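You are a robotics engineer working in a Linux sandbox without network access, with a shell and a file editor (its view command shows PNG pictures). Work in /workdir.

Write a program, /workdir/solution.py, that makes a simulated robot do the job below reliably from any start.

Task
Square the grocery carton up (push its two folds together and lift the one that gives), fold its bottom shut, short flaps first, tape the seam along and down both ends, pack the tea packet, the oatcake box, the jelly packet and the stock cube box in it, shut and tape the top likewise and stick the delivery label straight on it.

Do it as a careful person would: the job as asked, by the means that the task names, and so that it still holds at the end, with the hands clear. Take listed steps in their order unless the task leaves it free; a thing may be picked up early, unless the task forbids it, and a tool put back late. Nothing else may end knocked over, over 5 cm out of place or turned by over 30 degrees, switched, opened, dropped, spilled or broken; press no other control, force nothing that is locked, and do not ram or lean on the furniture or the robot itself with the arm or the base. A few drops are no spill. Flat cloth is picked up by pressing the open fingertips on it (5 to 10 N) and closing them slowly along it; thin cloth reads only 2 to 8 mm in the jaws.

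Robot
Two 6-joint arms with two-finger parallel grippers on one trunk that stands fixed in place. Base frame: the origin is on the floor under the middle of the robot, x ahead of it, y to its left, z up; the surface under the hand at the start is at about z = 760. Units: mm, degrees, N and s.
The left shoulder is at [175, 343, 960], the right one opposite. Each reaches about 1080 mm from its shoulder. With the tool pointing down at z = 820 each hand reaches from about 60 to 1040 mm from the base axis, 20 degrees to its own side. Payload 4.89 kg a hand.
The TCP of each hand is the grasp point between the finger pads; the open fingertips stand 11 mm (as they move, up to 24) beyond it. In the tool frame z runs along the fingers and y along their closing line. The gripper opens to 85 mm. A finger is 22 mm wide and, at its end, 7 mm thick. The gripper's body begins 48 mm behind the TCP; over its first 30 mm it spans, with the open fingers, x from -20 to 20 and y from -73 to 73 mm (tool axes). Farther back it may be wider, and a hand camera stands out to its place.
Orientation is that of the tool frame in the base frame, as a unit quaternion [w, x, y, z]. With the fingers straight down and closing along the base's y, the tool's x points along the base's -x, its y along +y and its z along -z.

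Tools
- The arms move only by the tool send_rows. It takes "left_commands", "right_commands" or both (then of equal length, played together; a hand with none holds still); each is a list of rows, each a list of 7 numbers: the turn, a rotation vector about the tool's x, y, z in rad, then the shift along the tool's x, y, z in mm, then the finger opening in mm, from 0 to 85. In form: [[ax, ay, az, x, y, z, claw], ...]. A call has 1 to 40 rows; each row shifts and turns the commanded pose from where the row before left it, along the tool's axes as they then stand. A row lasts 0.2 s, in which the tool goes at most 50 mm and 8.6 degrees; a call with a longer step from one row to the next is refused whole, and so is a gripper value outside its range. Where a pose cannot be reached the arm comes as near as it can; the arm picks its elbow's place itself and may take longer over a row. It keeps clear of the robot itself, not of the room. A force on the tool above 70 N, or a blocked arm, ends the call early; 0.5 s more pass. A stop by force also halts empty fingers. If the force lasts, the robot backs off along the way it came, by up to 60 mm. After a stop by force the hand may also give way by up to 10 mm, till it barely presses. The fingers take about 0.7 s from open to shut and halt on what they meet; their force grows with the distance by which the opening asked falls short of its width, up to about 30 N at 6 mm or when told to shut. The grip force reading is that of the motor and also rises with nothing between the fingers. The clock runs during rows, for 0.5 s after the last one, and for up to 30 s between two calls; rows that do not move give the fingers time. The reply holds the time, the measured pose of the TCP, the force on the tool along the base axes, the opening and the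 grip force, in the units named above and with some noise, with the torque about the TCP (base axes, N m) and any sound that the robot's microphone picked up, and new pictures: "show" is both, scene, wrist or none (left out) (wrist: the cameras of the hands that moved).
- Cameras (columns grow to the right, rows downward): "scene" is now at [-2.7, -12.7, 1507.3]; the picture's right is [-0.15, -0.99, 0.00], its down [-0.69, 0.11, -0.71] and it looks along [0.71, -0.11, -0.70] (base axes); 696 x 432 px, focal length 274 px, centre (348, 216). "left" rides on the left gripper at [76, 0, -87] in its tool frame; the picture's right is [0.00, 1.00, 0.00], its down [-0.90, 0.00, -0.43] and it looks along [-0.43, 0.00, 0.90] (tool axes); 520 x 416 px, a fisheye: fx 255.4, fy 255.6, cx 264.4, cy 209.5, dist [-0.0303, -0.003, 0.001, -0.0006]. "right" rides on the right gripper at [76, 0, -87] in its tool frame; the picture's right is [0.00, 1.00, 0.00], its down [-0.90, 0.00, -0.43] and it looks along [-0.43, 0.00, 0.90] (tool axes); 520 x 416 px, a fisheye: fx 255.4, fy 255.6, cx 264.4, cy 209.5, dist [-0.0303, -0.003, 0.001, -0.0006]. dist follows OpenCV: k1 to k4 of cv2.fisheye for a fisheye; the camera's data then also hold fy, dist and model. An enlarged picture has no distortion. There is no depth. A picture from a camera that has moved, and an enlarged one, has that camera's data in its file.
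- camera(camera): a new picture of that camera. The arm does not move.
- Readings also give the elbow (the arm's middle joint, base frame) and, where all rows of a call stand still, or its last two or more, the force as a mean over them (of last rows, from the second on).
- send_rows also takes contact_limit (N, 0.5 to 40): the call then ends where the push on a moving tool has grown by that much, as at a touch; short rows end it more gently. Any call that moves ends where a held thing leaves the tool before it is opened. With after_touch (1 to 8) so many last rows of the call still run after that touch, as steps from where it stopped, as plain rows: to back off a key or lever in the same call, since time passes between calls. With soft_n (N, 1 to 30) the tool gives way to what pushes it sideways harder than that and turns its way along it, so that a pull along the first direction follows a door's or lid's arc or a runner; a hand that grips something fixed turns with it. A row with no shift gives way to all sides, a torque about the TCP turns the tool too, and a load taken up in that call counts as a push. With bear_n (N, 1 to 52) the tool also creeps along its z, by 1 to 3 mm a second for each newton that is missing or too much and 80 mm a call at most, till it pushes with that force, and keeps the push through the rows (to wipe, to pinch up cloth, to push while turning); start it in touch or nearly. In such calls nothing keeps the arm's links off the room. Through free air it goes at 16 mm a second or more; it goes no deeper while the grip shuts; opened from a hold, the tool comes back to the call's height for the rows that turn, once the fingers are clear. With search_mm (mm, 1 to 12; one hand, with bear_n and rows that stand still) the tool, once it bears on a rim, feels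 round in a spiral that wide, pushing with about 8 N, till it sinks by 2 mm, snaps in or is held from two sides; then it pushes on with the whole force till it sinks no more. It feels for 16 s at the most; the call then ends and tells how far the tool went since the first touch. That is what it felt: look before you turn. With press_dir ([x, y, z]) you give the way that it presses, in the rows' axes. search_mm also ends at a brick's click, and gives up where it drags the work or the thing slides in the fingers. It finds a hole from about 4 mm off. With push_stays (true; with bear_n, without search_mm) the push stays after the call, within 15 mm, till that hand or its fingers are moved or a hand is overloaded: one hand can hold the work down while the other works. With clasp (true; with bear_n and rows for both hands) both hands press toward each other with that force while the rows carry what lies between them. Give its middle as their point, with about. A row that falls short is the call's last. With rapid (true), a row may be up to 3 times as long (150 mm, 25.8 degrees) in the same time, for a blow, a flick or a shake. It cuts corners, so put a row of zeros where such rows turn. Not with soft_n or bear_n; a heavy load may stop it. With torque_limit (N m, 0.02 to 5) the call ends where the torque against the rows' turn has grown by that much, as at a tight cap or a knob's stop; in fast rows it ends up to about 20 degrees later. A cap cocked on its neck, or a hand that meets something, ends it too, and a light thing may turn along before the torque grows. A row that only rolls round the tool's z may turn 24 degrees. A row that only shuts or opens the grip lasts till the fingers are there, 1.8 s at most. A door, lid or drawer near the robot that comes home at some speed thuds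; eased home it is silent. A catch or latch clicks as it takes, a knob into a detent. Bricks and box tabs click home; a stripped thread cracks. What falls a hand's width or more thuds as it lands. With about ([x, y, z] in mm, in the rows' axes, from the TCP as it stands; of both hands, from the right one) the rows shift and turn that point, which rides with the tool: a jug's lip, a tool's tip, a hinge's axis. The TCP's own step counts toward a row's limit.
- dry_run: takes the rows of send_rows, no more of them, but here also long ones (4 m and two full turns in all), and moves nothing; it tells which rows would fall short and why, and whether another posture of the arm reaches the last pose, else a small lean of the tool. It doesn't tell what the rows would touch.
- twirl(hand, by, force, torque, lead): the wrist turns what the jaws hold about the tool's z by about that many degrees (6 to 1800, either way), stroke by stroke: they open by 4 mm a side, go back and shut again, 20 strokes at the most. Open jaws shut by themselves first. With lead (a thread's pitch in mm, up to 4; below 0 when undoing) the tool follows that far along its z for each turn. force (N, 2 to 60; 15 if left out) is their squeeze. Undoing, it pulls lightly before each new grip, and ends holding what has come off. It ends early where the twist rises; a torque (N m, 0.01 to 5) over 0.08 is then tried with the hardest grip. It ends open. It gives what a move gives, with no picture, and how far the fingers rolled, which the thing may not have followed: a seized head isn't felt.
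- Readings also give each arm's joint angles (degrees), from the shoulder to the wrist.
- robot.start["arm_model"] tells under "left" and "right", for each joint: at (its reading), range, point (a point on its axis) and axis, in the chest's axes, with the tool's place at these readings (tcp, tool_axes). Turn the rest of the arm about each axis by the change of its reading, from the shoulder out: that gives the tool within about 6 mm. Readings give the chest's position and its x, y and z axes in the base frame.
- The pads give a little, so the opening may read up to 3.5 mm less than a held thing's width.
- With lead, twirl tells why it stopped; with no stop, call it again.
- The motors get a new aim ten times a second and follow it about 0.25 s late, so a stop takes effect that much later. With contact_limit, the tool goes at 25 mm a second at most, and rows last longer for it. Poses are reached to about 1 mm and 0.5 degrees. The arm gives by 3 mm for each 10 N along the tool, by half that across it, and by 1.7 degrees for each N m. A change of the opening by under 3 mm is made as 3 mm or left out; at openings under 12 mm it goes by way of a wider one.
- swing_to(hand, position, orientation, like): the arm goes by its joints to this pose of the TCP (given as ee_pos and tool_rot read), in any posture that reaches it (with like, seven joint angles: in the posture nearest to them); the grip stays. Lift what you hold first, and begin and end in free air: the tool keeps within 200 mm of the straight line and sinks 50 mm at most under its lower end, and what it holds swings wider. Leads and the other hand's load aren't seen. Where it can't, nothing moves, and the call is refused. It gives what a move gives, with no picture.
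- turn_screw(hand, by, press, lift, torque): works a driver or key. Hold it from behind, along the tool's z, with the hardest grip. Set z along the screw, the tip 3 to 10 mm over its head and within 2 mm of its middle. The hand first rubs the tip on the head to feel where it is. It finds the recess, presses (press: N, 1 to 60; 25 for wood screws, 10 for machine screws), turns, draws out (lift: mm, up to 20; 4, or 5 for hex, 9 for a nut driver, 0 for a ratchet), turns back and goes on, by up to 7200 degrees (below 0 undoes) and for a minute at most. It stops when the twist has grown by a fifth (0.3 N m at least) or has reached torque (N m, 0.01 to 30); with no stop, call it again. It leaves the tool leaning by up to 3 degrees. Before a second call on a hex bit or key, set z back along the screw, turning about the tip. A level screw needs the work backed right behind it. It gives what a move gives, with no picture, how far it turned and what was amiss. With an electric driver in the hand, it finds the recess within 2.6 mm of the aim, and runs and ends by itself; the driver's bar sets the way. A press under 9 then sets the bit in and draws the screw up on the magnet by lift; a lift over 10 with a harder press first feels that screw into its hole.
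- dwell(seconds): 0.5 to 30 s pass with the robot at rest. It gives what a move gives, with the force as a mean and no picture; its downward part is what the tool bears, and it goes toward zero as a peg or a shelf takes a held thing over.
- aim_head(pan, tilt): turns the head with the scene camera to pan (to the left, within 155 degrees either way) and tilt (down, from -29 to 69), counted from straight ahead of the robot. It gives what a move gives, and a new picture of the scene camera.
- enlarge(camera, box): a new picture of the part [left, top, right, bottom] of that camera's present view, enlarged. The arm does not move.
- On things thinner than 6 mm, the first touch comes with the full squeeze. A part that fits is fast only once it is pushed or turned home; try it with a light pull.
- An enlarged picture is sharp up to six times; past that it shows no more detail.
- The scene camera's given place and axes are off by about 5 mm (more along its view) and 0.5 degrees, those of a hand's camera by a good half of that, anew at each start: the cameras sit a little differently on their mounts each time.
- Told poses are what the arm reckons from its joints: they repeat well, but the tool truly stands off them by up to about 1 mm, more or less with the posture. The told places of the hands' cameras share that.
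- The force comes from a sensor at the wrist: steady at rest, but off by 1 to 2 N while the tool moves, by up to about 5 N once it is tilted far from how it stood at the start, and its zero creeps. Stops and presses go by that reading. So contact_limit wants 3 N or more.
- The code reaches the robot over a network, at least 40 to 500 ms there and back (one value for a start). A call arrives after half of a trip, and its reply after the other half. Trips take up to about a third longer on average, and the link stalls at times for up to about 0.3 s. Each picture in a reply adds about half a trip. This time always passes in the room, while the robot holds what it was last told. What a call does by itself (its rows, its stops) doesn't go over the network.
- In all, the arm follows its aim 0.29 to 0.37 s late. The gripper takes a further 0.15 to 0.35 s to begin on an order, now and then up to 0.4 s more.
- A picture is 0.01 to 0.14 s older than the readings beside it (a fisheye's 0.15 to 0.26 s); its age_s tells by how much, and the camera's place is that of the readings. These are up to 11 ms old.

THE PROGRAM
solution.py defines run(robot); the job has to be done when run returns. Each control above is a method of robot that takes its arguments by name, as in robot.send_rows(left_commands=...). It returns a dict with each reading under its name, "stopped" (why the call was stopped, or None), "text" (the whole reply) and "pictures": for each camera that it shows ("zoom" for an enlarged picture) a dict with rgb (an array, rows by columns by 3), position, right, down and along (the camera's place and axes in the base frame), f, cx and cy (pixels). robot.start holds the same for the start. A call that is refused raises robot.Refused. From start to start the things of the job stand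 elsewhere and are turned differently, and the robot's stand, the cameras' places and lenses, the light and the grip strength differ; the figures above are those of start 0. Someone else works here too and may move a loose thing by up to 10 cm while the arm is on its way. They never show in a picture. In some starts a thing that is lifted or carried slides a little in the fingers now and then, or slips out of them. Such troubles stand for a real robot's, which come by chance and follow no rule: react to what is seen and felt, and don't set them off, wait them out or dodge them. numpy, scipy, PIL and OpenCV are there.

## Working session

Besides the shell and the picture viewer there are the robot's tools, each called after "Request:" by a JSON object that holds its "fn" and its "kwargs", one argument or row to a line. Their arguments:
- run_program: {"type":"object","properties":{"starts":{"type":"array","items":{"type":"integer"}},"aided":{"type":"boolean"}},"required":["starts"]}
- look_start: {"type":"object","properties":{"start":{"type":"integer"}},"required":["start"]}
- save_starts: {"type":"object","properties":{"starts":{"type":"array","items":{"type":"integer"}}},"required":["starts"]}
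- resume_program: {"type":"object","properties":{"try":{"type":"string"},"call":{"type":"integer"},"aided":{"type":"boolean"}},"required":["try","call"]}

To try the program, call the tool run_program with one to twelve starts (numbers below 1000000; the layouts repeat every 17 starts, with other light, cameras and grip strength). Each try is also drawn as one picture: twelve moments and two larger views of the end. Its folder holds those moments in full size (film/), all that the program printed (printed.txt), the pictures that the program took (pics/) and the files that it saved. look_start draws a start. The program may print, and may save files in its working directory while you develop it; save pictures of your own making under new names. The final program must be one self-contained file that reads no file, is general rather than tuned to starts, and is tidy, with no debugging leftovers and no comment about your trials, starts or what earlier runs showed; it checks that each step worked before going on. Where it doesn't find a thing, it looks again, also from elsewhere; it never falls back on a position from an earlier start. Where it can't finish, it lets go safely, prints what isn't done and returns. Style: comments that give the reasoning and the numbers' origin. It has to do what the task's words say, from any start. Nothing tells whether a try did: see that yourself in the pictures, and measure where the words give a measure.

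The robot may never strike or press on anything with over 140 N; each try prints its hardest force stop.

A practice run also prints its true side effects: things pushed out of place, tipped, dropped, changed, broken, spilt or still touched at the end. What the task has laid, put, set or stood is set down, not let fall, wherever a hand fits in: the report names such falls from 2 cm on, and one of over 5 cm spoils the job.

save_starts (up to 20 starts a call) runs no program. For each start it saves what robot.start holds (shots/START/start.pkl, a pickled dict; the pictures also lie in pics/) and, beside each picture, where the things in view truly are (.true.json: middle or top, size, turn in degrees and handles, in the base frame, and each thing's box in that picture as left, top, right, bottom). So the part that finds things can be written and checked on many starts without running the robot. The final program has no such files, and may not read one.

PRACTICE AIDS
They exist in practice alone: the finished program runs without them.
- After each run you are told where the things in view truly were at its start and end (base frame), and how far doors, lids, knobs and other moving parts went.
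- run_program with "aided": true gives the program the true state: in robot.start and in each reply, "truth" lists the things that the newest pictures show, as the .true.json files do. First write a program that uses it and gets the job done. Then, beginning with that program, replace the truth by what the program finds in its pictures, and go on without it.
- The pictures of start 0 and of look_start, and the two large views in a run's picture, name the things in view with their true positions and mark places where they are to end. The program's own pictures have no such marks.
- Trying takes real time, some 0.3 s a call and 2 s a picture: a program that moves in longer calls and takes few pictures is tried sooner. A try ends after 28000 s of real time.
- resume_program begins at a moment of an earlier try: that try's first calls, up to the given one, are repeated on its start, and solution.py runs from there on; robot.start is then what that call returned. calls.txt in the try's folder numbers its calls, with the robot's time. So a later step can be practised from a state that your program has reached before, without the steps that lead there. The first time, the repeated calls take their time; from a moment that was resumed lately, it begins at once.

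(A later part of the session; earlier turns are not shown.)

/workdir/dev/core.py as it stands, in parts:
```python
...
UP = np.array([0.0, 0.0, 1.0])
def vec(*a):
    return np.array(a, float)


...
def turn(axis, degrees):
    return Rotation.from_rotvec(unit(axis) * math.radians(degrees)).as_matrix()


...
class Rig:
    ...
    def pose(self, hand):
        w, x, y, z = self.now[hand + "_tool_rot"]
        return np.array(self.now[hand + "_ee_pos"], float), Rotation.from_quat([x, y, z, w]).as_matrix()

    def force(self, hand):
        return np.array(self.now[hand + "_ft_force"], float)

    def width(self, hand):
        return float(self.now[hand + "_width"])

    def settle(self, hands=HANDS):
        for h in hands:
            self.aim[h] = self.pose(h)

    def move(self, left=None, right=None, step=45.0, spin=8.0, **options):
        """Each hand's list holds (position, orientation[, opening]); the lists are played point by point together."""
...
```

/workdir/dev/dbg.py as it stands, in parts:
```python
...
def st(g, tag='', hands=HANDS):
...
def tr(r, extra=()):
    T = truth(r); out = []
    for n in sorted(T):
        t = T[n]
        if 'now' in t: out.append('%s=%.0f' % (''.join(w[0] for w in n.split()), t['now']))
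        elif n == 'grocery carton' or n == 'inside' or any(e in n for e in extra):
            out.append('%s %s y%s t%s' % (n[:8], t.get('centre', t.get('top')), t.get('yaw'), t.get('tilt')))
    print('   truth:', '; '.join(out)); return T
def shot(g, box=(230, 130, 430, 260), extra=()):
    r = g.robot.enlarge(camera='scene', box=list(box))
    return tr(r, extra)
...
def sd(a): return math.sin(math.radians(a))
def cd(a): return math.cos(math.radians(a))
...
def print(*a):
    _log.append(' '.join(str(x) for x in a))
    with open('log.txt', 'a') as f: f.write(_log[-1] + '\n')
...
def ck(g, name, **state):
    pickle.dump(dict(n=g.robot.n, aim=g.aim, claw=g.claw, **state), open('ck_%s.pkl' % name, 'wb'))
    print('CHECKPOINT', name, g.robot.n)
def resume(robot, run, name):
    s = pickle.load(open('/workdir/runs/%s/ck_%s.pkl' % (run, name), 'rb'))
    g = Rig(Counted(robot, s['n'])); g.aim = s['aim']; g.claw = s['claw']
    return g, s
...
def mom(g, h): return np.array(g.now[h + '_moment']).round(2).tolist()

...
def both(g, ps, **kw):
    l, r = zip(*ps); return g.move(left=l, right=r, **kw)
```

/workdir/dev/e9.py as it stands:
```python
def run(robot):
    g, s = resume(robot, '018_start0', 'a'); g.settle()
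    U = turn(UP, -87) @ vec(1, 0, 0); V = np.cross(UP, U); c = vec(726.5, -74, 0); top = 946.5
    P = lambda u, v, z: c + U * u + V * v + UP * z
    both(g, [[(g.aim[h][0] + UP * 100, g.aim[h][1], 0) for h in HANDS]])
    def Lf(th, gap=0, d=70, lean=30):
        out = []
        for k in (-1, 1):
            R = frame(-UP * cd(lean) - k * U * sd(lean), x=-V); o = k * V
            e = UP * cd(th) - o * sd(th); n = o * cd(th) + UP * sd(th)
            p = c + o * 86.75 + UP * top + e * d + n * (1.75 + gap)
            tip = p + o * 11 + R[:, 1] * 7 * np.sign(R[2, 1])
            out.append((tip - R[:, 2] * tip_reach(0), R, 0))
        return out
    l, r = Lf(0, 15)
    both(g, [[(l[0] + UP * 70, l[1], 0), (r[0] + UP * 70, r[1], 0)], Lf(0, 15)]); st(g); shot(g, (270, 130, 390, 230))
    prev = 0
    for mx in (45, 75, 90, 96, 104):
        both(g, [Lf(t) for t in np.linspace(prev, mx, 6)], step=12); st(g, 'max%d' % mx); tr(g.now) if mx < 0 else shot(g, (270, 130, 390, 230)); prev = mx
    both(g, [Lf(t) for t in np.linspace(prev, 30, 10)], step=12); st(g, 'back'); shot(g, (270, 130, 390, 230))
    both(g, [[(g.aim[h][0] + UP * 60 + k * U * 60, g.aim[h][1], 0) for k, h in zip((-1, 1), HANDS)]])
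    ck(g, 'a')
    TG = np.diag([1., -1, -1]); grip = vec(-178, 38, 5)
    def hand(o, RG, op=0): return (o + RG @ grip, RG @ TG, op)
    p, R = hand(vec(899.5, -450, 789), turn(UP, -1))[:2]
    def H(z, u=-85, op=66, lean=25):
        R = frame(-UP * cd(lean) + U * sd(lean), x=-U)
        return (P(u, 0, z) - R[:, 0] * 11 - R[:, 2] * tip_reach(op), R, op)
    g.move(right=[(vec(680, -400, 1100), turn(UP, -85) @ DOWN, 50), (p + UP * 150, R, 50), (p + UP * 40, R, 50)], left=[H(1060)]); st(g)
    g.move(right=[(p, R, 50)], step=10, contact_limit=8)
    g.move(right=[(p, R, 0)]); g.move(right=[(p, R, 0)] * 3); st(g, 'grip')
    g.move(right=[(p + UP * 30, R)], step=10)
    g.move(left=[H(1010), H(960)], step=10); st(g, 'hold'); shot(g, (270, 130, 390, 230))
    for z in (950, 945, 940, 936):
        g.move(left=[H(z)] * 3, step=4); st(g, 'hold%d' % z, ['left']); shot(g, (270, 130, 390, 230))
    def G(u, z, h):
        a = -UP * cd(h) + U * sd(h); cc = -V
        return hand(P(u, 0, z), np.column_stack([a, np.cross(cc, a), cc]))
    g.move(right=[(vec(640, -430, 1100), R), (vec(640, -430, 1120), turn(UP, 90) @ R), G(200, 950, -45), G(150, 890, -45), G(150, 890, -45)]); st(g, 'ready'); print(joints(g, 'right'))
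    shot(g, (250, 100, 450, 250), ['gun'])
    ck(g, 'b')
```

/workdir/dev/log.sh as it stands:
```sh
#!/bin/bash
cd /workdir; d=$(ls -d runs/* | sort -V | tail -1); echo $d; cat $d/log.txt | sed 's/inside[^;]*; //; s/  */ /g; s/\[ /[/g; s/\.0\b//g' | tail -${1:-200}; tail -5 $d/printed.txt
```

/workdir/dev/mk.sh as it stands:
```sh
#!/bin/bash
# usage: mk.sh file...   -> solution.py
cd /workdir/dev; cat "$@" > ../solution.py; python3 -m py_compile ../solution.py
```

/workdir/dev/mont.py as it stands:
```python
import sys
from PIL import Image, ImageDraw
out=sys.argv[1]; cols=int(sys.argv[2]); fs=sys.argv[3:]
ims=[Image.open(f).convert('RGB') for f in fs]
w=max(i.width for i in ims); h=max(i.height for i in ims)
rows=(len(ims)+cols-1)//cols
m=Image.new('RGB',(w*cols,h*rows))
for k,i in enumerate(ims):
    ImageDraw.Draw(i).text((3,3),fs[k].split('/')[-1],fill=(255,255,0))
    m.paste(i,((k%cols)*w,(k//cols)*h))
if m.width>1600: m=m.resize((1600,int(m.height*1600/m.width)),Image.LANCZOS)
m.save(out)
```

```bash
/workdir/dev/log.sh | cut -c1-300
```

```text
runs/021_start0
 t=183 | l [722.6 2.8 938.3] e[0.2 -0.5 1.4] a0.3 F[-0.1 -0.6 4.3] w30.4 | r [730.8 -151.2 938.6] e[0.2 0.1 1.7] a0.3 F[-0.2 2.8 3.7] w29.6
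 truth: bbf=0; bw=91; fbf=0; ftf=1; grocery [640, -77, 896] y-86 t90; lbf=72; ltf=0; lw=89; rbf=72; rtf=-0; rw=89
 t=188 | l [722.6 2.2 938.5] e[0.2 -1.1 1.6] a0.2 F[1.2 -2.5 3.1] w30.8 | r [730.8 -151.4 938.8] e[0.2 -0.1 1.9] a0.2 F[-0.3 2.1 3.8] w29.6
 truth: bbf=0; bw=91; fbf=0; ftf=1; grocery [640, -78, 896] y-86 t90; lbf=74; ltf=0; lw=89; rbf=74; rtf=-0; rw=89
 t=193 | l [722.6 2. 938.8] e[0.2 -1.3 1.9] a0.2 F[0. -1.8 3.8] w30.4 | r [730.8 -150.3 938.8] e[0.2 1. 1.9] a0.1 F[0.9 2.7 3. ] w29.6
 truth: bbf=0; bw=91; fbf=0; ftf=1; grocery [640, -78, 896] y-86 t90; lbf=74; ltf=0; lw=89; rbf=75; rtf=-0; rw=89
 t=198 | l [722.6 2.3 938.7] e[0.2 -1. 1.8] a0.2 F[1.4 -2.2 2.9] w30.4 | r [731. -150.5 939. ] e[0.4 0.8 2.1] a0.3 F[0. 2.2 3. ] w29.6
dwell t=218 | l [722.6 2.3 938.7] e[0.2 -1. 1.8] a0.2 F[1.3 -1.8 2.9] w30.4 | r [731. -150.5 939. ] e[0.4 0.8 2.1] a0.3 F[0. 1.9 3.2] w29.6
dwell t=239 | l [722.6 2.3 938.7] e[0.2 -1. 1.8] a0.2 F[1.3 -1.9 2.7] w30.4 | r [731. -150.5 939. ] e[0.4 0.8 2.1] a0.3 F[-0.3 1.7 3. ] w29.6
 truth: bbf=0; bw=91; fbf=0; ftf=1; grocery [640, -78, 896] y-86 t90; lbf=76; ltf=0; lw=89; rbf=77; rtf=-0; rw=89
 truth: bbf=0; bw=91; fbf=0; ftf=1; grocery [640, -78, 896] y-86 t90; lbf=76; ltf=0; lw=89; rbf=77; rtf=-0; rw=89
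```

```bash
cd /workdir
cd dev; python3 - <<'E'
s=open('e9.py').read()
s=s.replace("'018_start0'","'020_start0'").replace("turn(UP, -87)","turn(UP, -86.5)")
s=s.replace("""        both(g, [Lf(t) for t in np.linspace(prev, mx, 6)], step=12); st(g, 'max%d' % mx); tr(g.now) if mx < 0 else shot(g, (270, 130, 390, 230)); prev = mx""",
"""        stop = both(g, [Lf(t) for t in np.linspace(prev, mx, 6)], step=5, contact_limit=14); st(g, 'max%d' % mx); shot(g, (270, 130, 390, 230)); prev = mx
        if stop and mx < 80: return
        if stop: prev = 88; break""")
s=s.replace("""        g.move(left=[H(z)] * 3, step=4); st(g, 'hold%d' % z, ['left']); shot(g, (270, 130, 390, 230))""",
"""        g.move(left=[H(z)] * 3, step=4); st(g, 'hold%d' % z, ['left']); shot(g, (270, 130, 390, 230))
        if g.force('left')[2] > 27: break""")
open('e9.py','w').write(s)
E
./mk.sh core.py dbg.py e9.py
```

```text
(no output)
```

Request:
{"fn": "resume_program", "kwargs": {
  "try": "runs/020_start0",
  "call": 122,
  "aided": true
}}

```text
start 0: the program ran to its end; ended at 247 s after 33 calls; force stops 0; side effects: gb back bottom is still touched; gb front bottom is still touched; gb gun is still touched; picture: runs/022_start0/film.png
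truly, at the start (base frame, mm): tea packet middle [640.0, 247.0, 784.0], turned -88.0 degrees; grocery carton inside top [706.0, 19.0, 848.0], turned -96.0 degrees; oatcake box middle [719.0, 247.0, 784.0], turned -92.0 degrees; jelly packet middle [798.0, 246.0, 778.0], turned -89.0 degrees; stock cube box middle [877.0, 245.0, 777.0], turned -93.0 degrees; delivery label middle [674.0, -557.0, 835.0], turned -94.0 degrees; grocery carton right bottom flap middle [641.0, -180.0, 765.0], turned to -0.0 degrees (shut 90.0, open 0.0); grocery carton back bottom flap middle [640.0, -145.0, 772.0], turned to 0.0 degrees (shut 90.0, open 0.0); grocery carton back wall middle [734.0, -154.0, 772.0], turned to 178.0 degrees (shut 90.0, open 0.0); red tape gun middle [758.0, -397.0, 789.0], turned -1.0 degrees; grocery carton back top flap middle [827.0, -163.0, 772.0], turned to 0.0 degrees (shut 90.0, open 0.0); label feeder middle [700.0, -559.0, 797.0], turned -94.0 degrees; grocery carton front bottom flap middle [657.0, 24.0, 762.0], turned to 0.0 degrees (shut 90.0, open 0.0); grocery carton left bottom flap middle [664.0, 59.0, 769.0], turned to 0.0 degrees (shut 90.0, open 0.0); grocery carton left wall middle [754.0, 50.0, 769.0], turned to 2.0 degrees (shut 90.0, open 0.0)
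truly, at the end (base frame, mm): grocery carton middle [641.0, -79.0, 896.0], turned -84.0 degrees; tea packet middle [640.0, 247.0, 784.0], turned -88.0 degrees; grocery carton inside top [727.0, -71.0, 941.0], turned -84.0 degrees; oatcake box middle [719.0, 247.0, 784.0], turned -93.0 degrees; jelly packet middle [798.0, 246.0, 778.0], turned -89.0 degrees; stock cube box middle [877.0, 245.0, 777.0], turned -93.0 degrees; delivery label middle [674.0, -557.0, 835.0], turned -94.0 degrees; grocery carton left bottom flap middle [718.0, 5.0, 939.0], turned to 95.9 degrees (shut 90.0, open 0.0); red tape gun middle [742.0, -360.0, 950.0], turned 93.0 degrees; grocery carton left wall middle [716.0, 47.0, 896.0], turned to 87.9 degrees (shut 90.0, open 0.0); grocery carton front bottom flap middle [684.0, -75.0, 947.0], turned to 90.4 degrees (shut 90.0, open 0.0); grocery carton back bottom flap middle [771.0, -73.0, 947.0], turned to 90.4 degrees (shut 90.0, open 0.0); grocery carton back wall middle [814.0, -68.0, 896.0], turned to 92.1 degrees (shut 90.0, open 0.0); grocery carton right bottom flap middle [737.0, -152.0, 939.0], turned to 95.9 degrees (shut 90.0, open 0.0); grocery carton left top flap middle [716.0, 47.0, 806.0], turned to 0.0 degrees (shut 90.0, open 0.0); grocery carton front top flap middle [641.0, -79.0, 803.0], turned to 0.4 degrees (shut 90.0, open 0.0)
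truly, parts that move: grocery carton right bottom flap turns from 90 (shut) to 0 (open) degrees: -0 at the start, -0 to 167.7 on the way, 95.9 at the end; grocery carton back bottom flap turns from 90 (shut) to 0 (open) degrees: 0 at the start, 0 to 90.4 on the way, 90.4 at the end; grocery carton back wall turns from 90 (shut) to 0 (open) degrees: 178 at the start, 90.8 to 178 on the way, 92.1 at the end; grocery carton back top flap turns from 90 (shut) to 0 (open) degrees: 0 at the start, 0 to 0 on the way, 0 at the end; grocery carton front bottom flap turns from 90 (shut) to 0 (open) degrees: 0 at the start, 0 to 90.4 on the way, 90.4 at the end; grocery carton left bottom flap turns from 90 (shut) to 0 (open) degrees: 0 at the start, 0 to 167.4 on the way, 95.9 at the end; grocery carton left wall turns from 90 (shut) to 0 (open) degrees: 2 at the start, 2 to 89.2 on the way, 87.9 at the end; grocery carton right wall turns from 90 (shut) to 0 (open) degrees: 89 at the start, 87.9 to 89.2 on the way, 88 at the end
```

```bash
/workdir/dev/log.sh | cut -c1-300
```

```text
runs/022_start0
 t=198 | l [611.8 -75.3 1041.5] e[-0.1 -0.2 0.7] a0.3 F[0.6 0.7 2.3] w0 | r [840.5 -72.1 1042.1] e[-0.6 0.8 1.3] a0.4 F[-0.4 0.4 2.3] w0
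 truth: bbf=0; bw=91; fbf=0; ftf=1; grocery [640, -78, 896] y-86 t90; lbf=96; ltf=0; lw=89; rbf=96; rw=89
max45 t=202 | l [676.2 -71.2 1023. ] e[-0.5 -0.1 1.5] a0.4 F[-4.3 1.5 5.5] w0 | r [777.3 -77.2 1023.8] e[1. -0.3 2.3] a0.5 F[4.5 -1.2 5.3] w0
 truth: bbf=41; bw=92; fbf=42; ftf=1; grocery [640, -80, 896] y-84 t90; lbf=96; ltf=0; lw=88; rbf=96; rtf=-0; rw=88
max75 t=205 | l [696.3 -69.3 993.8] e[0.7 0.6 3.2] a0.2 F[-0.1 0.8 6.1] w0 | r [757.3 -78.3 992.9] e[-0.1 -0.2 2.3] a0.4 F[0. -0.5 6.7] w0
 truth: bbf=71; bw=92; fbf=71; ftf=0; grocery [640, -80, 896] y-84 t90; lbf=96; lw=88; rbf=96; rtf=-0; rw=88
max90 t=207 | l [699.8 -69.1 975.6] e[1.4 0.7 3.1] a0.4 F[2.3 1.4 6.5] w0 | r [753.5 -78.1 974.5] e[-1.1 0.1 2. ] a0.5 F[-1.8 -0.9 6.2] w0
 truth: bbf=86; bw=92; fbf=86; ftf=1; grocery [640, -80, 896] y-84 t90; lbf=96; ltf=0; lw=88; rbf=96; rw=88
max96 t=209 | l [700.3 -68.8 970. ] e[2.1 1. 4.8] a0.4 F[2.4 1.5 9.6] w0 | r [753.9 -77.9 969.7] e[-0.9 0.3 4.5] a0.4 F[-2.6 -0.7 9. ] w0
 truth: bbf=90; bw=92; fbf=90; ftf=1; grocery [640, -80, 896] y-84 t90; lbf=96; ltf=0; lw=88; rbf=96; rw=88
max104 t=211 | l [700.8 -68.8 970.7] e[0. 0. 0.] a0 F[-1.2 1.1 5.1] w0 | r [754.2 -78. 970.2] e[0. 0. 0.] a0 F[0.3 -1.3 5.3] w0 STOP stopped in row 6 (right hand): the force on the tool changed
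 truth: bbf=90; bw=92; fbf=90; ftf=0; grocery [641, -80, 896] y-84 t90; lbf=96; ltf=0; lw=88; rbf=96; rw=88
back t=214 | l [662.4 -73.1 1030.3] e[0.4 -1.1 -2. ] a0.7 F[1.3 1.1 2.1] w0 | r [790.5 -75.7 1029.8] e[-0.5 0.3 -2.5] a0.8 F[-0.7 -0.2 1.9] w0
 truth: bbf=50; bw=92; fbf=50; ftf=1; grocery [639, -80, 896] y-84 t90; lbf=96; ltf=0; lw=88; rbf=96; rtf=-0; rw=88
CHECKPOINT a 138
 t=221 | l [722. 6.2 1078.7] e[0.5 -1.9 -1.4] a0.9 F[0.4 0.7 1.3] w66.3 | r [718.7 -409.7 834. ] e[-3.5 -0.8 0. ] a0.6 F[0. -0.2 0.3] w50
grip t=227 | l [722.1 6.2 1078.5] e[0.6 -1.9 -1.6] a0.9 F[0.4 0.5 1.3] w66.3 | r [718.5 -410.5 794.4] e[-3.7 -1.6 0.4] a0.6 F[-0.2 -0.4 -0.1] w22
hold t=231 | l [721.7 6.6 982. ] e[0.2 -1.5 1.9] a0.7 F[1.1 0.1 8.7] w67.3 | r [718.3 -410. 823.9] e[-3.9 -1.1 -0.1] a0.5 F[-0.2 -0.3 -3.9] w22
 truth: bbf=75; bw=92; fbf=76; grocery [640, -80, 896] y-84 t90; lbf=96; ltf=0; lw=88; rbf=96
hold950 t=233 | l [721.4 7.7 972.7] e[-0.1 -0.4 2.6] a0.7 F[0.2 2.5 9.6] w65.9
 truth: bbf=85; bw=92; fbf=85; grocery [640, -80, 896] y-84 t90; lbf=96; ltf=0; lw=88; rbf=96
hold945 t=234 | l [721.9 7.8 968.1] e[0.4 -0.3 3. ] a0.7 F[-0.1 3.3 11.8] w66.3
 truth: bbf=90; bw=92; fbf=90; grocery [640, -80, 896] y-84 t90; lbf=96; ltf=0; lw=88; rbf=96
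hold940 t=237 | l [721.9 7.5 967.5] e[0.4 -0.6 7.4] a0.9 F[0.7 2.5 19.3] w67.6
 truth: bbf=90; bw=92; fbf=90; grocery [640, -80, 896] y-84 t90; lbf=96; ltf=0; lw=88; rbf=96
hold936 t=239 | l [722. 7.6 967.3] e[0.5 -0.5 11.2] a0.6 F[-0.4 0.2 26. ] w68
 truth: bbf=90; bw=92; fbf=90; grocery [640, -79, 896] y-84 t90; lbf=96; ltf=0; lw=88; rbf=96
ready t=246 | l [722.4 7.6 967.3] e[0.9 -0.5 11.2] a0.7 F[-0.4 1.8 26.2] w68 | r [736.9 -375.9 989.9] e[-3.1 0.6 0.9] a0.7 F[-1.4 -2.2 -3.8] w22
[-13.7 44.1 0. 118.2 251.9 73.3 44.7]
 truth: bbf=90; bw=92; fbf=90; ftf=0; grocery [641, -79, 896] y-84 t90; lbf=96; ltf=0; lw=88; red tape [742, -360, 950] y93 t90; rbf=96
CHECKPOINT b 155
```

```bash
cd /workdir
cd dev; cat > e12.py <<'E'

def run(robot):
    g, s = resume(robot, '022_start0', 'b'); g.settle(['right'])
    U = turn(UP, -84) @ vec(1, 0, 0); V = np.cross(UP, U); c = vec(727.3, -73, 0); top = 948.25
    P = lambda u, v, z: c + U * u + V * v + UP * z
    TG = np.diag([1., -1, -1]); grip = vec(-178, 38, 5)
    def hand(o, RG, op=0): return (o + RG @ grip, RG @ TG, op)
    def G(u, z, h):
        a = -UP * cd(h) + U * sd(h); cc = -V
        return hand(P(u, 0, z), np.column_stack([a, np.cross(cc, a), cc]))
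    g.move(left=[(g.aim['left'][0] + UP * 4, g.aim['left'][1])], right=[G(150, 890, -45)]); st(g)
    g.move(right=[G(125, 890, -45)], step=2, contact_limit=4); st(g, 'touch')
    u0 = (g.pose('right')[0] - G(0, 890, -45)[0]) @ U; print('u0', u0)
    pre = 5
    g.move(right=[G(u0 - pre, 890, -45)] * 3); st(g, 'press'); print(mom(g, 'right'))
    g.move(right=[G(u0 - pre, 915, -45)], step=4); st(g, 'up'); print(mom(g, 'right'))
    g.move(right=[G(u0 - pre, top, -45)], step=4); st(g, 'up'); print(mom(g, 'right')); shot(g, (310, 140, 410, 220), ['gun', 'tape'])
    r = 12.5 - pre
    g.move(right=[G(u0 - 12.5 + r * cd(a), top + r * sd(a), -45 + a / 3) for a in np.linspace(0, 90, 7)], step=4); st(g, 'corner'); print(mom(g, 'right'))
    for u in (90, 50, 0):
        g.move(right=[G(u, top + r, -15)], step=6); st(g, 'top%d' % u); print(mom(g, 'right'))
    shot(g, (290, 140, 410, 230), ['gun', 'tape']); g.robot.camera(camera='left')
    ck(g, 'a')
E
./mk.sh core.py dbg.py e12.py
```

```text
(no output)
```

Request:
{"fn": "resume_program", "kwargs": {
  "try": "runs/022_start0",
  "call": 155,
  "aided": true
}}

```text
start 0: the program ran to its end; ended at 269 s after 12 calls; force stops 0; side effects: gb back bottom is still touched; gb front bottom is still touched; gb gun is still touched; picture: runs/023_start0/film.png
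truly, at the start (base frame, mm): tea packet middle [640.0, 247.0, 784.0], turned -88.0 degrees; grocery carton inside top [706.0, 19.0, 848.0], turned -96.0 degrees; oatcake box middle [719.0, 247.0, 784.0], turned -92.0 degrees; jelly packet middle [798.0, 246.0, 778.0], turned -89.0 degrees; stock cube box middle [877.0, 245.0, 777.0], turned -93.0 degrees; delivery label middle [674.0, -557.0, 835.0], turned -94.0 degrees; grocery carton right bottom flap middle [641.0, -180.0, 765.0], turned to -0.0 degrees (shut 90.0, open 0.0); grocery carton back bottom flap middle [640.0, -145.0, 772.0], turned to 0.0 degrees (shut 90.0, open 0.0); grocery carton back wall middle [734.0, -154.0, 772.0], turned to 178.0 degrees (shut 90.0, open 0.0); red tape gun middle [758.0, -397.0, 789.0], turned -1.0 degrees; grocery carton back top flap middle [827.0, -163.0, 772.0], turned to 0.0 degrees (shut 90.0, open 0.0); label feeder middle [700.0, -559.0, 797.0], turned -94.0 degrees; grocery carton front bottom flap middle [657.0, 24.0, 762.0], turned to 0.0 degrees (shut 90.0, open 0.0); grocery carton left bottom flap middle [664.0, 59.0, 769.0], turned to 0.0 degrees (shut 90.0, open 0.0); grocery carton left wall middle [754.0, 50.0, 769.0], turned to 2.0 degrees (shut 90.0, open 0.0)
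truly, at the end (base frame, mm): grocery carton middle [641.0, -60.0, 896.0], turned -82.0 degrees; tea packet middle [640.0, 247.0, 784.0], turned -88.0 degrees; grocery carton inside top [727.0, -48.0, 941.0], turned -82.0 degrees; oatcake box middle [719.0, 247.0, 784.0], turned -93.0 degrees; jelly packet middle [798.0, 246.0, 778.0], turned -89.0 degrees; stock cube box middle [877.0, 245.0, 777.0], turned -93.0 degrees; grocery carton left bottom flap middle [716.0, 29.0, 939.0], turned to 95.8 degrees (shut 90.0, open 0.0); red tape gun middle [749.0, -213.0, 1078.0], turned -38.0 degrees; grocery carton back bottom flap middle [771.0, -44.0, 952.0], turned to 83.3 degrees (shut 90.0, open 0.0); grocery carton front bottom flap middle [684.0, -54.0, 951.0], turned to 85.0 degrees (shut 90.0, open 0.0); grocery carton left wall middle [711.0, 72.0, 896.0], turned to 89.5 degrees (shut 90.0, open 0.0); grocery carton back wall middle [813.0, -38.0, 896.0], turned to 90.5 degrees (shut 90.0, open 0.0); grocery carton right bottom flap middle [738.0, -127.0, 939.0], turned to 95.8 degrees (shut 90.0, open 0.0); grocery carton left top flap middle [711.0, 72.0, 807.0], turned to 0.0 degrees (shut 90.0, open 0.0); grocery carton right wall middle [743.0, -170.0, 896.0], turned to 89.5 degrees (shut 90.0, open 0.0); grocery carton front top flap middle [641.0, -60.0, 803.0], turned to 0.7 degrees (shut 90.0, open 0.0)
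truly, parts that move: grocery carton right bottom flap turns from 90 (shut) to 0 (open) degrees: -0 at the start, -0 to 96 on the way, 95.8 at the end; grocery carton back bottom flap turns from 90 (shut) to 0 (open) degrees: 0 at the start, 0 to 90.4 on the way, 83.3 at the end; grocery carton back wall turns from 90 (shut) to 0 (open) degrees: 178 at the start, 90.5 to 178 on the way, 90.5 at the end; grocery carton back top flap turns from 90 (shut) to 0 (open) degrees: 0 at the start, 0 to 1.9 on the way, 1.4 at the end; grocery carton front bottom flap turns from 90 (shut) to 0 (open) degrees: 0 at the start, 0 to 90.4 on the way, 85 at the end; grocery carton left bottom flap turns from 90 (shut) to 0 (open) degrees: 0 at the start, 0 to 95.9 on the way, 95.8 at the end; grocery carton left wall turns from 90 (shut) to 0 (open) degrees: 2 at the start, 2 to 89.5 on the way, 89.5 at the end; grocery carton right wall turns from 90 (shut) to 0 (open) degrees: 89.1 at the start, 87.7 to 89.5 on the way, 89.5 at the end
```

```bash
/workdir/dev/log.sh | cut -c1-300; cd /workdir/runs/023*; ls pics; python3 ../../dev/mont.py ../../pics/m0.png 3 pics/*.png
```

```text
runs/023_start0
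 t=248 | l [722.3 7.5 967.4] e[0.8 -0.6 7.3] a0.9 F[0.2 2.7 18.9] w67.6 | r [754.4 -374.7 989.7] e[0.4 -0.1 0.7] a0.3 F[-1.5 -1.8 -3.8] w22
touch t=250 | l [722.6 7.7 971.1] e[0. 0. 0.] a0 F[-0.6 0.5 8.7] w65.9 | r [752.7 -360.6 988.7] e[0. 0. 0.] a0 F[-1. -2.5 -3.6] w22 STOP stopped in row 10 (right hand): the force on the tool change
u0 135.94445533861958
press t=252 | l [722.9 9. 970.9] e[0.3 1.3 -0.2] a0.3 F[0.7 3.9 9.2] w67.3 | r [752.7 -357.4 989.8] e[0.7 -1.8 0.8] a0.7 F[-0.9 -8.7 -3.7] w22
[-0.68, 0.06, 0.2]
up t=254 | l [722.9 9. 970.9] e[0.3 1.3 -0.2] a0.3 F[0.5 3.8 9.5] w67.3 | r [752.4 -357.2 1014.2] e[0.4 -1.6 0.2] a0.8 F[-0.4 -7.8 -4.5] w22
[-0.75, 0.03, 0.12]
up t=256 | l [722.9 9.1 970.9] e[0.3 1.4 -0.2] a0.3 F[0.9 4.3 9.4] w67.3 | r [752.4 -356.9 1046.8] e[0.4 -1.3 -0.4] a0.7 F[-1.2 -7.4 -4.5] w22
[-0.75, 0.07, 0.15]
 truth: bbf=86; btf=2; bw=92; fbf=88; grocery [641, -77, 897] y-84 t90; lbf=96; ltf=0; lw=88; red tape [763, -340, 1006] y84 t96; rbf=96
corner t=263 | l [722.9 9. 970.9] e[0.3 1.3 -0.2] a0.3 F[0.9 3.9 9.8] w67.3 | r [744. -280.8 1120. ] e[0.1 -2.2 2.2] a0.2 F[-1.1 -7.3 1. ] w22
[-0.39, 0.09, 0.23]
top90 t=265 | l [723.1 9.6 970.9] e[0.5 1.9 -0.2] a0.4 F[0.5 4.9 9.7] w66.9 | r [740.6 -248.2 1118.8] e[0.2 -2.8 1. ] a1.6 F[-0.2 -8.8 -3.6] w26.4
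[-1.06, -0.06, -0.05]
top50 t=267 | l [722.9 9.6 970.8] e[0.3 1.9 -0.3] a0.4 F[-0.3 5.4 10. ] w66.9 | r [737.1 -209.6 1119.3] e[0.9 -4. 1.5] a2 F[-0.1 -10.5 -3.1] w31.5
[-1.35, -0.08, 0.08]
top0 t=269 | l [723.1 9.8 973.7] e[0. 0. 0.] a0 F[-1. 1.6 8.6] w66.3 | r [734.9 -191. 1118.5] e[0. 0. 0.] a0 F[-0.5 -5.8 -3.7] w31.5 STOP stopped in row 4 (left hand): the held thing left the tool; 
[-0.5, 0.04, 0.18]
 truth: bbf=83; bw=90; fbf=85; grocery [641, -60, 896] y-82 t90; lbf=96; ltf=0; lw=90; red tape [749, -213, 1078] y-38 t98; rbf=96; rw=90
CHECKPOINT a 167
192_zoom.json
192_zoom.png
198_zoom.json
198_zoom.png
204_zoom.json
204_zoom.png
205_left.json
205_left.png
```

View /workdir/pics/m0.png

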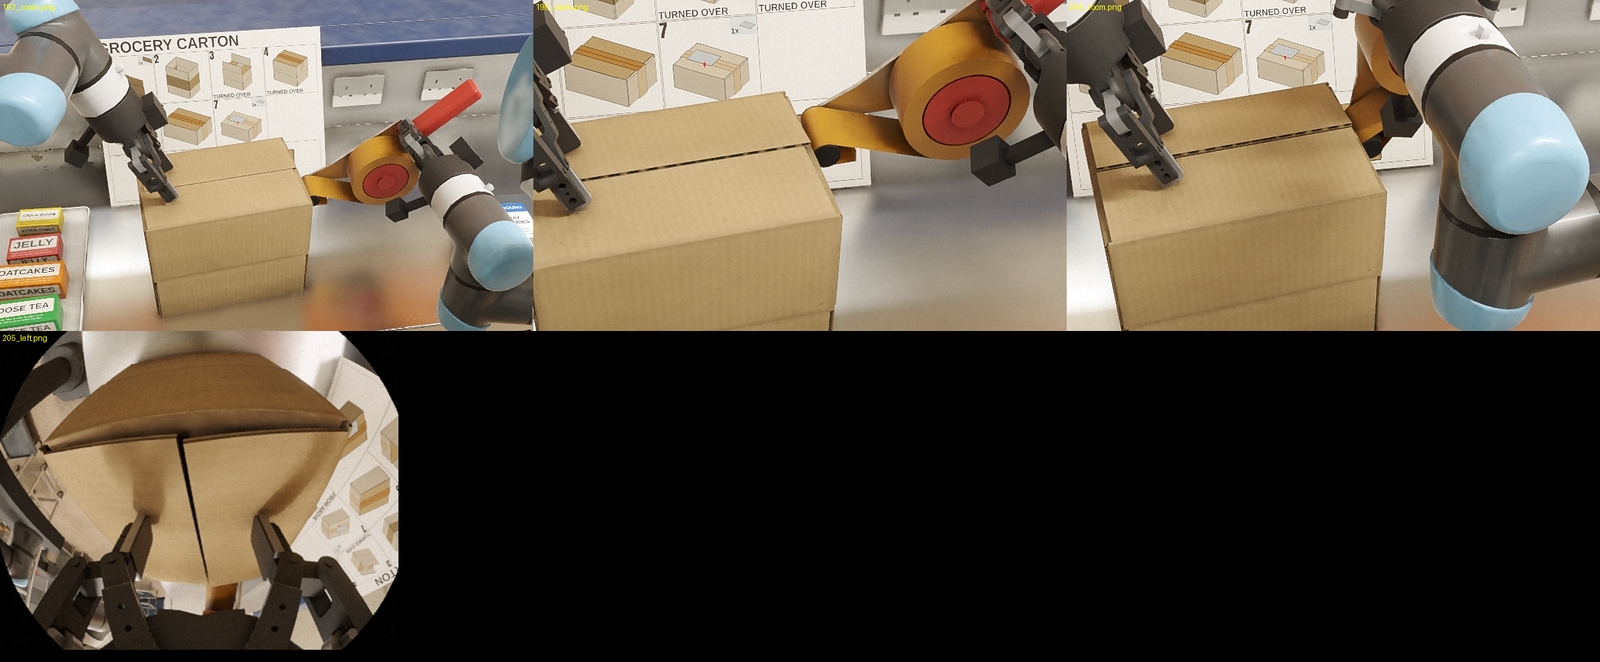

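```bash
cd /workdir
cd dev; cat > e12.py <<'E'

def run(robot):
    g, s = resume(robot, '022_start0', 'b'); g.settle(['right'])
    U = turn(UP, -84) @ vec(1, 0, 0); V = np.cross(UP, U); c = vec(727.3, -73, 0); top = 948.25
    P = lambda u, v, z: c + U * u + V * v + UP * z
    TG = np.diag([1., -1, -1]); grip = vec(-178, 38, 5)
    def hand(o, RG, op=0): return (o + RG @ grip, RG @ TG, op)
    def G(u, z, h):
        a = -UP * cd(h) + U * sd(h); cc = -V
        return hand(P(u, 0, z), np.column_stack([a, np.cross(cc, a), cc]))
    g.move(left=[(g.aim['left'][0] + UP * 2, g.aim['left'][1])], right=[G(145, 890, -55)]); st(g)
    u0 = 136; pre = 4
    g.move(right=[G(u0 - pre, 890, -55)] * 3, step=3); st(g, 'press'); print(mom(g, 'right'))
    g.move(right=[G(u0 - pre, 915, -55)], step=4); st(g, 'up'); print(mom(g, 'right'))
    g.move(right=[G(u0 - pre, top - 3, -55)], step=4); st(g, 'up'); print(mom(g, 'right')); shot(g, (310, 140, 410, 220), ['gun', 'tape'])
    def arc(a):
        r = 12.5 - np.interp(a, [0, 30, 70, 90], [pre, 1.5, 1.5, 4])
        return G(u0 - 13.5 + r * cd(a), top + r * sd(a), -55 + a * 0.55)
    for a0 in (0, 30, 60):
        g.move(right=[arc(a) for a in np.linspace(a0, a0 + 30, 4)], step=4); st(g, 'corner'); print(mom(g, 'right'))
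    for u in (100, 60, 10):
        g.move(right=[G(u, top + 8.5, -5)], step=6); st(g, 'top%d' % u); print(mom(g, 'right'))
        if g.width('right') > 25: break
    shot(g, (290, 140, 410, 230), ['gun', 'tape']); g.robot.camera(camera='left')
    ck(g, 'a')
E
./mk.sh core.py dbg.py e12.py
```

```text
(no output)
```

Request:
{"fn": "resume_program", "kwargs": {
  "try": "runs/022_start0",
  "call": 155,
  "aided": true
}}

```text
start 0: the program ran to its end; ended at 269 s after 12 calls; force stops 0; side effects: gb back bottom is still touched; gb front bottom is still touched; gb gun is still touched; picture: runs/024_start0/film.png
truly, at the start (base frame, mm): tea packet middle [640.0, 247.0, 784.0], turned -88.0 degrees; grocery carton inside top [706.0, 19.0, 848.0], turned -96.0 degrees; oatcake box middle [719.0, 247.0, 784.0], turned -92.0 degrees; jelly packet middle [798.0, 246.0, 778.0], turned -89.0 degrees; stock cube box middle [877.0, 245.0, 777.0], turned -93.0 degrees; delivery label middle [674.0, -557.0, 835.0], turned -94.0 degrees; grocery carton right bottom flap middle [641.0, -180.0, 765.0], turned to -0.0 degrees (shut 90.0, open 0.0); grocery carton back bottom flap middle [640.0, -145.0, 772.0], turned to 0.0 degrees (shut 90.0, open 0.0); grocery carton back wall middle [734.0, -154.0, 772.0], turned to 178.0 degrees (shut 90.0, open 0.0); red tape gun middle [758.0, -397.0, 789.0], turned -1.0 degrees; grocery carton back top flap middle [827.0, -163.0, 772.0], turned to 0.0 degrees (shut 90.0, open 0.0); label feeder middle [700.0, -559.0, 797.0], turned -94.0 degrees; grocery carton front bottom flap middle [657.0, 24.0, 762.0], turned to 0.0 degrees (shut 90.0, open 0.0); grocery carton left bottom flap middle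 [664.0, 59.0, 769.0], turned to 0.0 degrees (shut 90.0, open 0.0); grocery carton left wall middle [754.0, 50.0, 769.0], turned to 2.0 degrees (shut 90.0, open 0.0)
truly, at the end (base frame, mm): grocery carton middle [641.0, -79.0, 896.0], turned -84.0 degrees; tea packet middle [640.0, 247.0, 784.0], turned -88.0 degrees; grocery carton inside top [727.0, -71.0, 941.0], turned -84.0 degrees; oatcake box middle [719.0, 247.0, 784.0], turned -93.0 degrees; jelly packet middle [798.0, 246.0, 778.0], turned -89.0 degrees; stock cube box middle [877.0, 245.0, 777.0], turned -93.0 degrees; grocery carton left bottom flap middle [718.0, 5.0, 939.0], turned to 95.9 degrees (shut 90.0, open 0.0); red tape gun middle [748.0, -214.0, 1103.0], turned -55.0 degrees; grocery carton left wall middle [716.0, 47.0, 896.0], turned to 87.9 degrees (shut 90.0, open 0.0); grocery carton front bottom flap middle [684.0, -75.0, 947.0], turned to 90.4 degrees (shut 90.0, open 0.0); grocery carton back bottom flap middle [771.0, -72.0, 947.0], turned to 90.4 degrees (shut 90.0, open 0.0); grocery carton back wall middle [814.0, -68.0, 896.0], turned to 92.1 degrees (shut 90.0, open 0.0); grocery carton right bottom flap middle [737.0, -152.0, 939.0], turned to 95.9 degrees (shut 90.0, open 0.0); grocery carton left top flap middle [716.0, 47.0, 806.0], turned to 0.0 degrees (shut 90.0, open 0.0); grocery carton front top flap middle [641.0, -79.0, 803.0], turned to 0.3 degrees (shut 90.0, open 0.0); grocery carton right wall middle [740.0, -195.0, 896.0], turned to 87.9 degrees (shut 90.0, open 0.0)
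truly, parts that move: grocery carton right bottom flap turns from 90 (shut) to 0 (open) degrees: -0 at the start, -0 to 95.9 on the way, 95.9 at the end; grocery carton back bottom flap turns from 90 (shut) to 0 (open) degrees: 0 at the start, 0 to 90.4 on the way, 90.4 at the end; grocery carton back wall turns from 90 (shut) to 0 (open) degrees: 178 at the start, 92.1 to 178 on the way, 92.1 at the end; grocery carton back top flap turns from 90 (shut) to 0 (open) degrees: 0 at the start, 0 to 0 on the way, 0 at the end; grocery carton front bottom flap turns from 90 (shut) to 0 (open) degrees: 0 at the start, 0 to 90.4 on the way, 90.4 at the end; grocery carton left bottom flap turns from 90 (shut) to 0 (open) degrees: 0 at the start, 0 to 95.9 on the way, 95.9 at the end; grocery carton left wall turns from 90 (shut) to 0 (open) degrees: 2 at the start, 2 to 87.9 on the way, 87.9 at the end; grocery carton left top flap turns from 90 (shut) to 0 (open) degrees: 0 at the start, 0 to 0 on the way, 0 at the end
```

```bash
/workdir/dev/log.sh | cut -c1-300; cd $(ls -d /workdir/runs/* | sort -V | tail -1); python3 ../../dev/mont.py ../../pics/m0.png 2 $(ls pics/*.png | tail -3)
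```

```text
runs/024_start0
 t=247 | l [722.4 7.6 967.4] e[0.9 -0.5 9.3] a0.8 F[-0.2 2.9 23.4] w67.6 | r [755. -384. 961.7] e[-0. 0.4 0.7] a0.4 F[-1.3 -1.8 -3.8] w22
press t=249 | l [722.5 7.6 967.4] e[1. -0.5 9.3] a0.8 F[0.1 2.7 22.9] w67.6 | r [753.8 -375.5 961.7] e[0.2 -4. 0.7] a1.3 F[-0.7 -12.3 -2.8] w22
[-0.72, 0.07, 0.13]
up t=252 | l [722.5 7.6 967.3] e[1. -0.5 9.2] a0.8 F[0.3 3. 22.6] w67.6 | r [754.3 -374.1 985.6] e[0.7 -2.6 -0.4] a1.7 F[-0.8 -9.8 -4.7] w22.4
[-0.9, 0.07, 0.11]
up t=254 | l [722.5 8. 967.4] e[1. -0.1 9.3] a0.9 F[0.4 4.1 22.7] w67.6 | r [753.7 -373.8 1016.2] e[0.1 -2.3 -0. ] a1.6 F[-0.7 -10. -4.6] w22.4
[-0.86, 0.07, 0.19]
 truth: bbf=90; bw=92; fbf=90; ftf=0; grocery [641, -79, 897] y-84 t90; lbf=96; ltf=0; lw=88; red tape [764, -351, 978] y86 t95; rbf=96
corner t=258 | l [722.5 7.6 967.4] e[1. -0.5 9.3] a0.8 F[0.3 3.1 22.7] w67.6 | r [750.9 -345.1 1069.3] e[0.1 -0.5 -0.1] a0.8 F[-1.4 -5.6 -4. ] w22.4
[-0.46, 0.09, 0.2]
corner t=262 | l [722.5 7.6 967.4] e[1. -0.5 9.3] a0.8 F[0.5 2.5 22.4] w67.6 | r [746.2 -302.3 1110.3] e[-0.2 -0.1 1.7] a0.1 F[-1.3 -4.6 -1.1] w22
[-0.02, 0.07, 0.21]
corner t=265 | l [722.5 7.6 967.4] e[1. -0.5 9.3] a0.8 F[0.2 3. 23. ] w67.6 | r [740.8 -251.2 1132.3] e[-0.1 -1.3 2. ] a0.9 F[-1.4 -6.6 0.9] w22
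[-0.46, 0.1, 0.18]
top100 t=267 | l [722.4 7.6 967.4] e[0.9 -0.5 9.3] a0.8 F[0.7 2.3 22. ] w67.6 | r [737.3 -228.8 1135.8] e[-1.1 -2.7 5. ] a1.9 F[-0.9 -10.3 8.8] w24.3
[-1.01, -0.15, 0.08]
top60 t=269 | l [722.4 7.6 967.4] e[0.9 -0.5 9.3] a0.8 F[0.5 2.8 21.9] w67.6 | r [733.6 -188.8 1135.6] e[-0.6 -2.5 4.8] a2.5 F[-1.1 -10.4 7.4] w30
[-1.47, -0.21, 0.08]
 truth: bbf=90; bw=92; fbf=90; ftf=0; grocery [641, -79, 896] y-84 t90; lbf=96; ltf=0; lw=88; red tape [748, -214, 1103] y-55 t98; rbf=96
CHECKPOINT a 167
```

View /workdir/pics/m0.png

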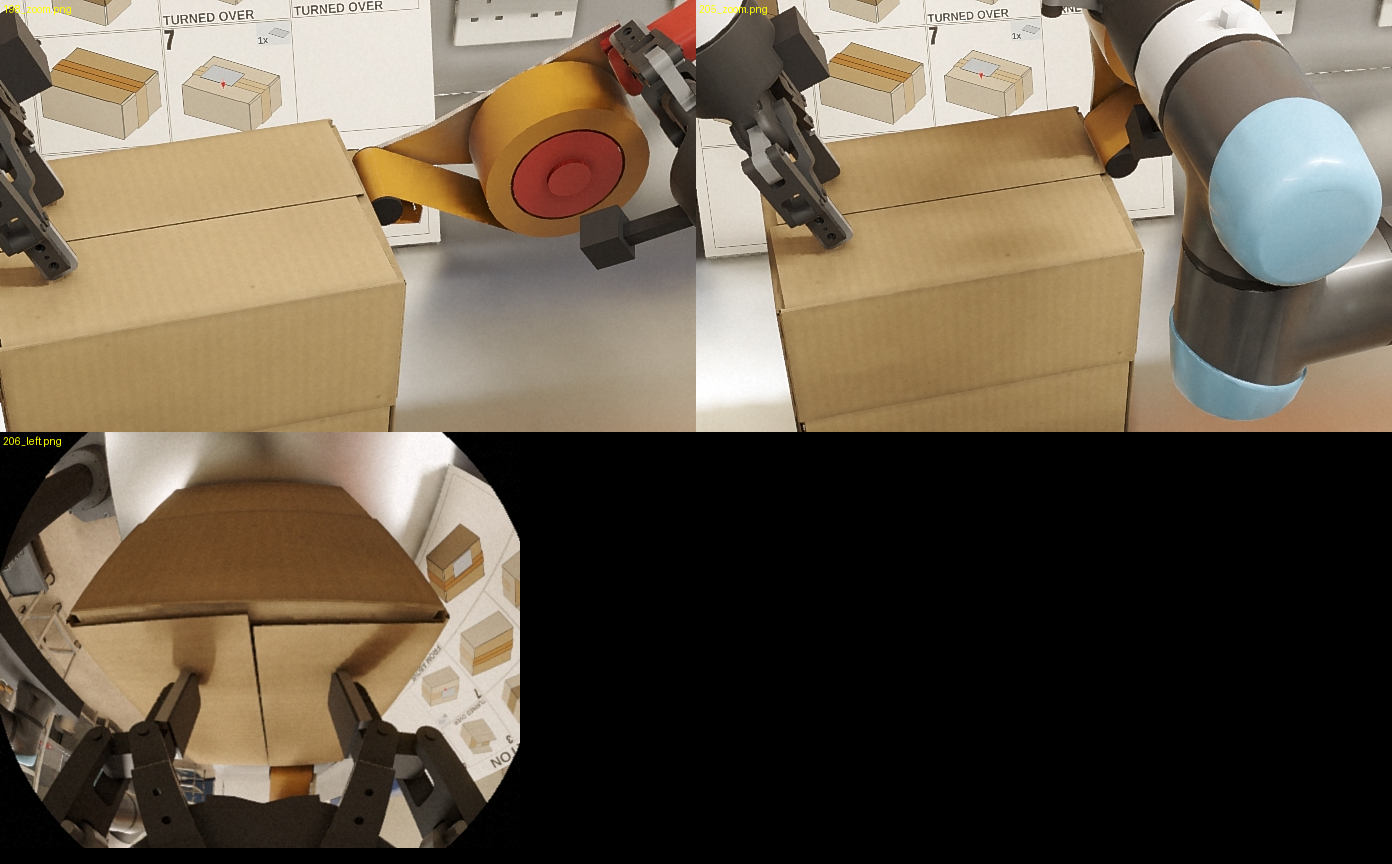

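```bash
cd /workdir
cd dev; python3 - <<'E'
s=open('e12.py').read()
i=s.index("    def arc(a):")
s=s[:i]+'''    def arc(a):
        r = 12.5 - np.interp(a, [0, 30, 90], [pre, -2, -2])
        return G(u0 - 13.5 + r * cd(a), top + r * sd(a), -55 + a * 0.55)
    for a0 in (0, 30, 60):
        g.move(right=[arc(a) for a in np.linspace(a0, a0 + 30, 4)], step=4); st(g, 'corner'); print(mom(g, 'right'))
    g.move(right=[G(108, top + 14, -5)] * 2, step=6); st(g, 'in'); print(mom(g, 'right'))
    g.move(right=[G(108, top + 9.5, -5)] * 2, step=6); st(g, 'press'); print(mom(g, 'right'))
    for u in (90, 60, 10):
        g.move(right=[G(u, top + 9.5, -5)], step=6); st(g, 'top%d' % u); print(mom(g, 'right'))
        if g.width('right') > 25: break
    shot(g, (290, 140, 410, 230), ['gun', 'tape']); g.robot.camera(camera='left')
    ck(g, 'a')
'''
open('e12.py','w').write(s)
E
./mk.sh core.py dbg.py e12.py
```

```text
(no output)
```

Request:
{"fn": "resume_program", "kwargs": {
  "try": "runs/022_start0",
  "call": 155,
  "aided": true
}}

```text
start 0: the program ran to its end; ended at 273 s after 15 calls; force stops 0; side effects: gb back bottom is still touched; gb front bottom is still touched; gb gun is still touched; picture: runs/025_start0/film.png
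truly, at the start (base frame, mm): tea packet middle [640.0, 247.0, 784.0], turned -88.0 degrees; grocery carton inside top [706.0, 19.0, 848.0], turned -96.0 degrees; oatcake box middle [719.0, 247.0, 784.0], turned -92.0 degrees; jelly packet middle [798.0, 246.0, 778.0], turned -89.0 degrees; stock cube box middle [877.0, 245.0, 777.0], turned -93.0 degrees; delivery label middle [674.0, -557.0, 835.0], turned -94.0 degrees; grocery carton right bottom flap middle [641.0, -180.0, 765.0], turned to -0.0 degrees (shut 90.0, open 0.0); grocery carton back bottom flap middle [640.0, -145.0, 772.0], turned to 0.0 degrees (shut 90.0, open 0.0); grocery carton back wall middle [734.0, -154.0, 772.0], turned to 178.0 degrees (shut 90.0, open 0.0); red tape gun middle [758.0, -397.0, 789.0], turned -1.0 degrees; grocery carton back top flap middle [827.0, -163.0, 772.0], turned to 0.0 degrees (shut 90.0, open 0.0); label feeder middle [700.0, -559.0, 797.0], turned -94.0 degrees; grocery carton front bottom flap middle [657.0, 24.0, 762.0], turned to 0.0 degrees (shut 90.0, open 0.0); grocery carton left bottom flap middle [664.0, 59.0, 769.0], turned to 0.0 degrees (shut 90.0, open 0.0); grocery carton left wall middle [754.0, 50.0, 769.0], turned to 2.0 degrees (shut 90.0, open 0.0)
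truly, at the end (base frame, mm): grocery carton middle [641.0, -79.0, 896.0], turned -84.0 degrees; tea packet middle [640.0, 247.0, 784.0], turned -88.0 degrees; grocery carton inside top [727.0, -71.0, 941.0], turned -84.0 degrees; oatcake box middle [719.0, 247.0, 784.0], turned -93.0 degrees; jelly packet middle [798.0, 246.0, 778.0], turned -89.0 degrees; stock cube box middle [877.0, 245.0, 777.0], turned -93.0 degrees; grocery carton left bottom flap middle [718.0, 5.0, 939.0], turned to 95.9 degrees (shut 90.0, open 0.0); red tape gun middle [742.0, -149.0, 1096.0], turned 41.0 degrees; grocery carton left wall middle [716.0, 47.0, 896.0], turned to 87.9 degrees (shut 90.0, open 0.0); grocery carton front bottom flap middle [684.0, -75.0, 947.0], turned to 90.4 degrees (shut 90.0, open 0.0); grocery carton back bottom flap middle [771.0, -73.0, 947.0], turned to 90.5 degrees (shut 90.0, open 0.0); grocery carton back wall middle [814.0, -68.0, 896.0], turned to 92.1 degrees (shut 90.0, open 0.0); grocery carton right bottom flap middle [737.0, -152.0, 939.0], turned to 95.9 degrees (shut 90.0, open 0.0); grocery carton left top flap middle [716.0, 47.0, 806.0], turned to 0.0 degrees (shut 90.0, open 0.0); grocery carton front top flap middle [641.0, -79.0, 803.0], turned to 0.3 degrees (shut 90.0, open 0.0); grocery carton right wall middle [740.0, -195.0, 896.0], turned to 87.9 degrees (shut 90.0, open 0.0)
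truly, parts that move: grocery carton right bottom flap turns from 90 (shut) to 0 (open) degrees: -0 at the start, -0 to 95.9 on the way, 95.9 at the end; grocery carton back bottom flap turns from 90 (shut) to 0 (open) degrees: 0 at the start, 0 to 90.5 on the way, 90.5 at the end; grocery carton back wall turns from 90 (shut) to 0 (open) degrees: 178 at the start, 92.1 to 178 on the way, 92.1 at the end; grocery carton back top flap turns from 90 (shut) to 0 (open) degrees: 0 at the start, 0 to 0 on the way, 0 at the end; grocery carton front bottom flap turns from 90 (shut) to 0 (open) degrees: 0 at the start, 0 to 90.4 on the way, 90.4 at the end; grocery carton left bottom flap turns from 90 (shut) to 0 (open) degrees: 0 at the start, 0 to 95.9 on the way, 95.9 at the end; grocery carton left wall turns from 90 (shut) to 0 (open) degrees: 2 at the start, 2 to 87.9 on the way, 87.9 at the end; grocery carton left top flap turns from 90 (shut) to 0 (open) degrees: 0 at the start, 0 to 0 on the way, 0 at the end
```

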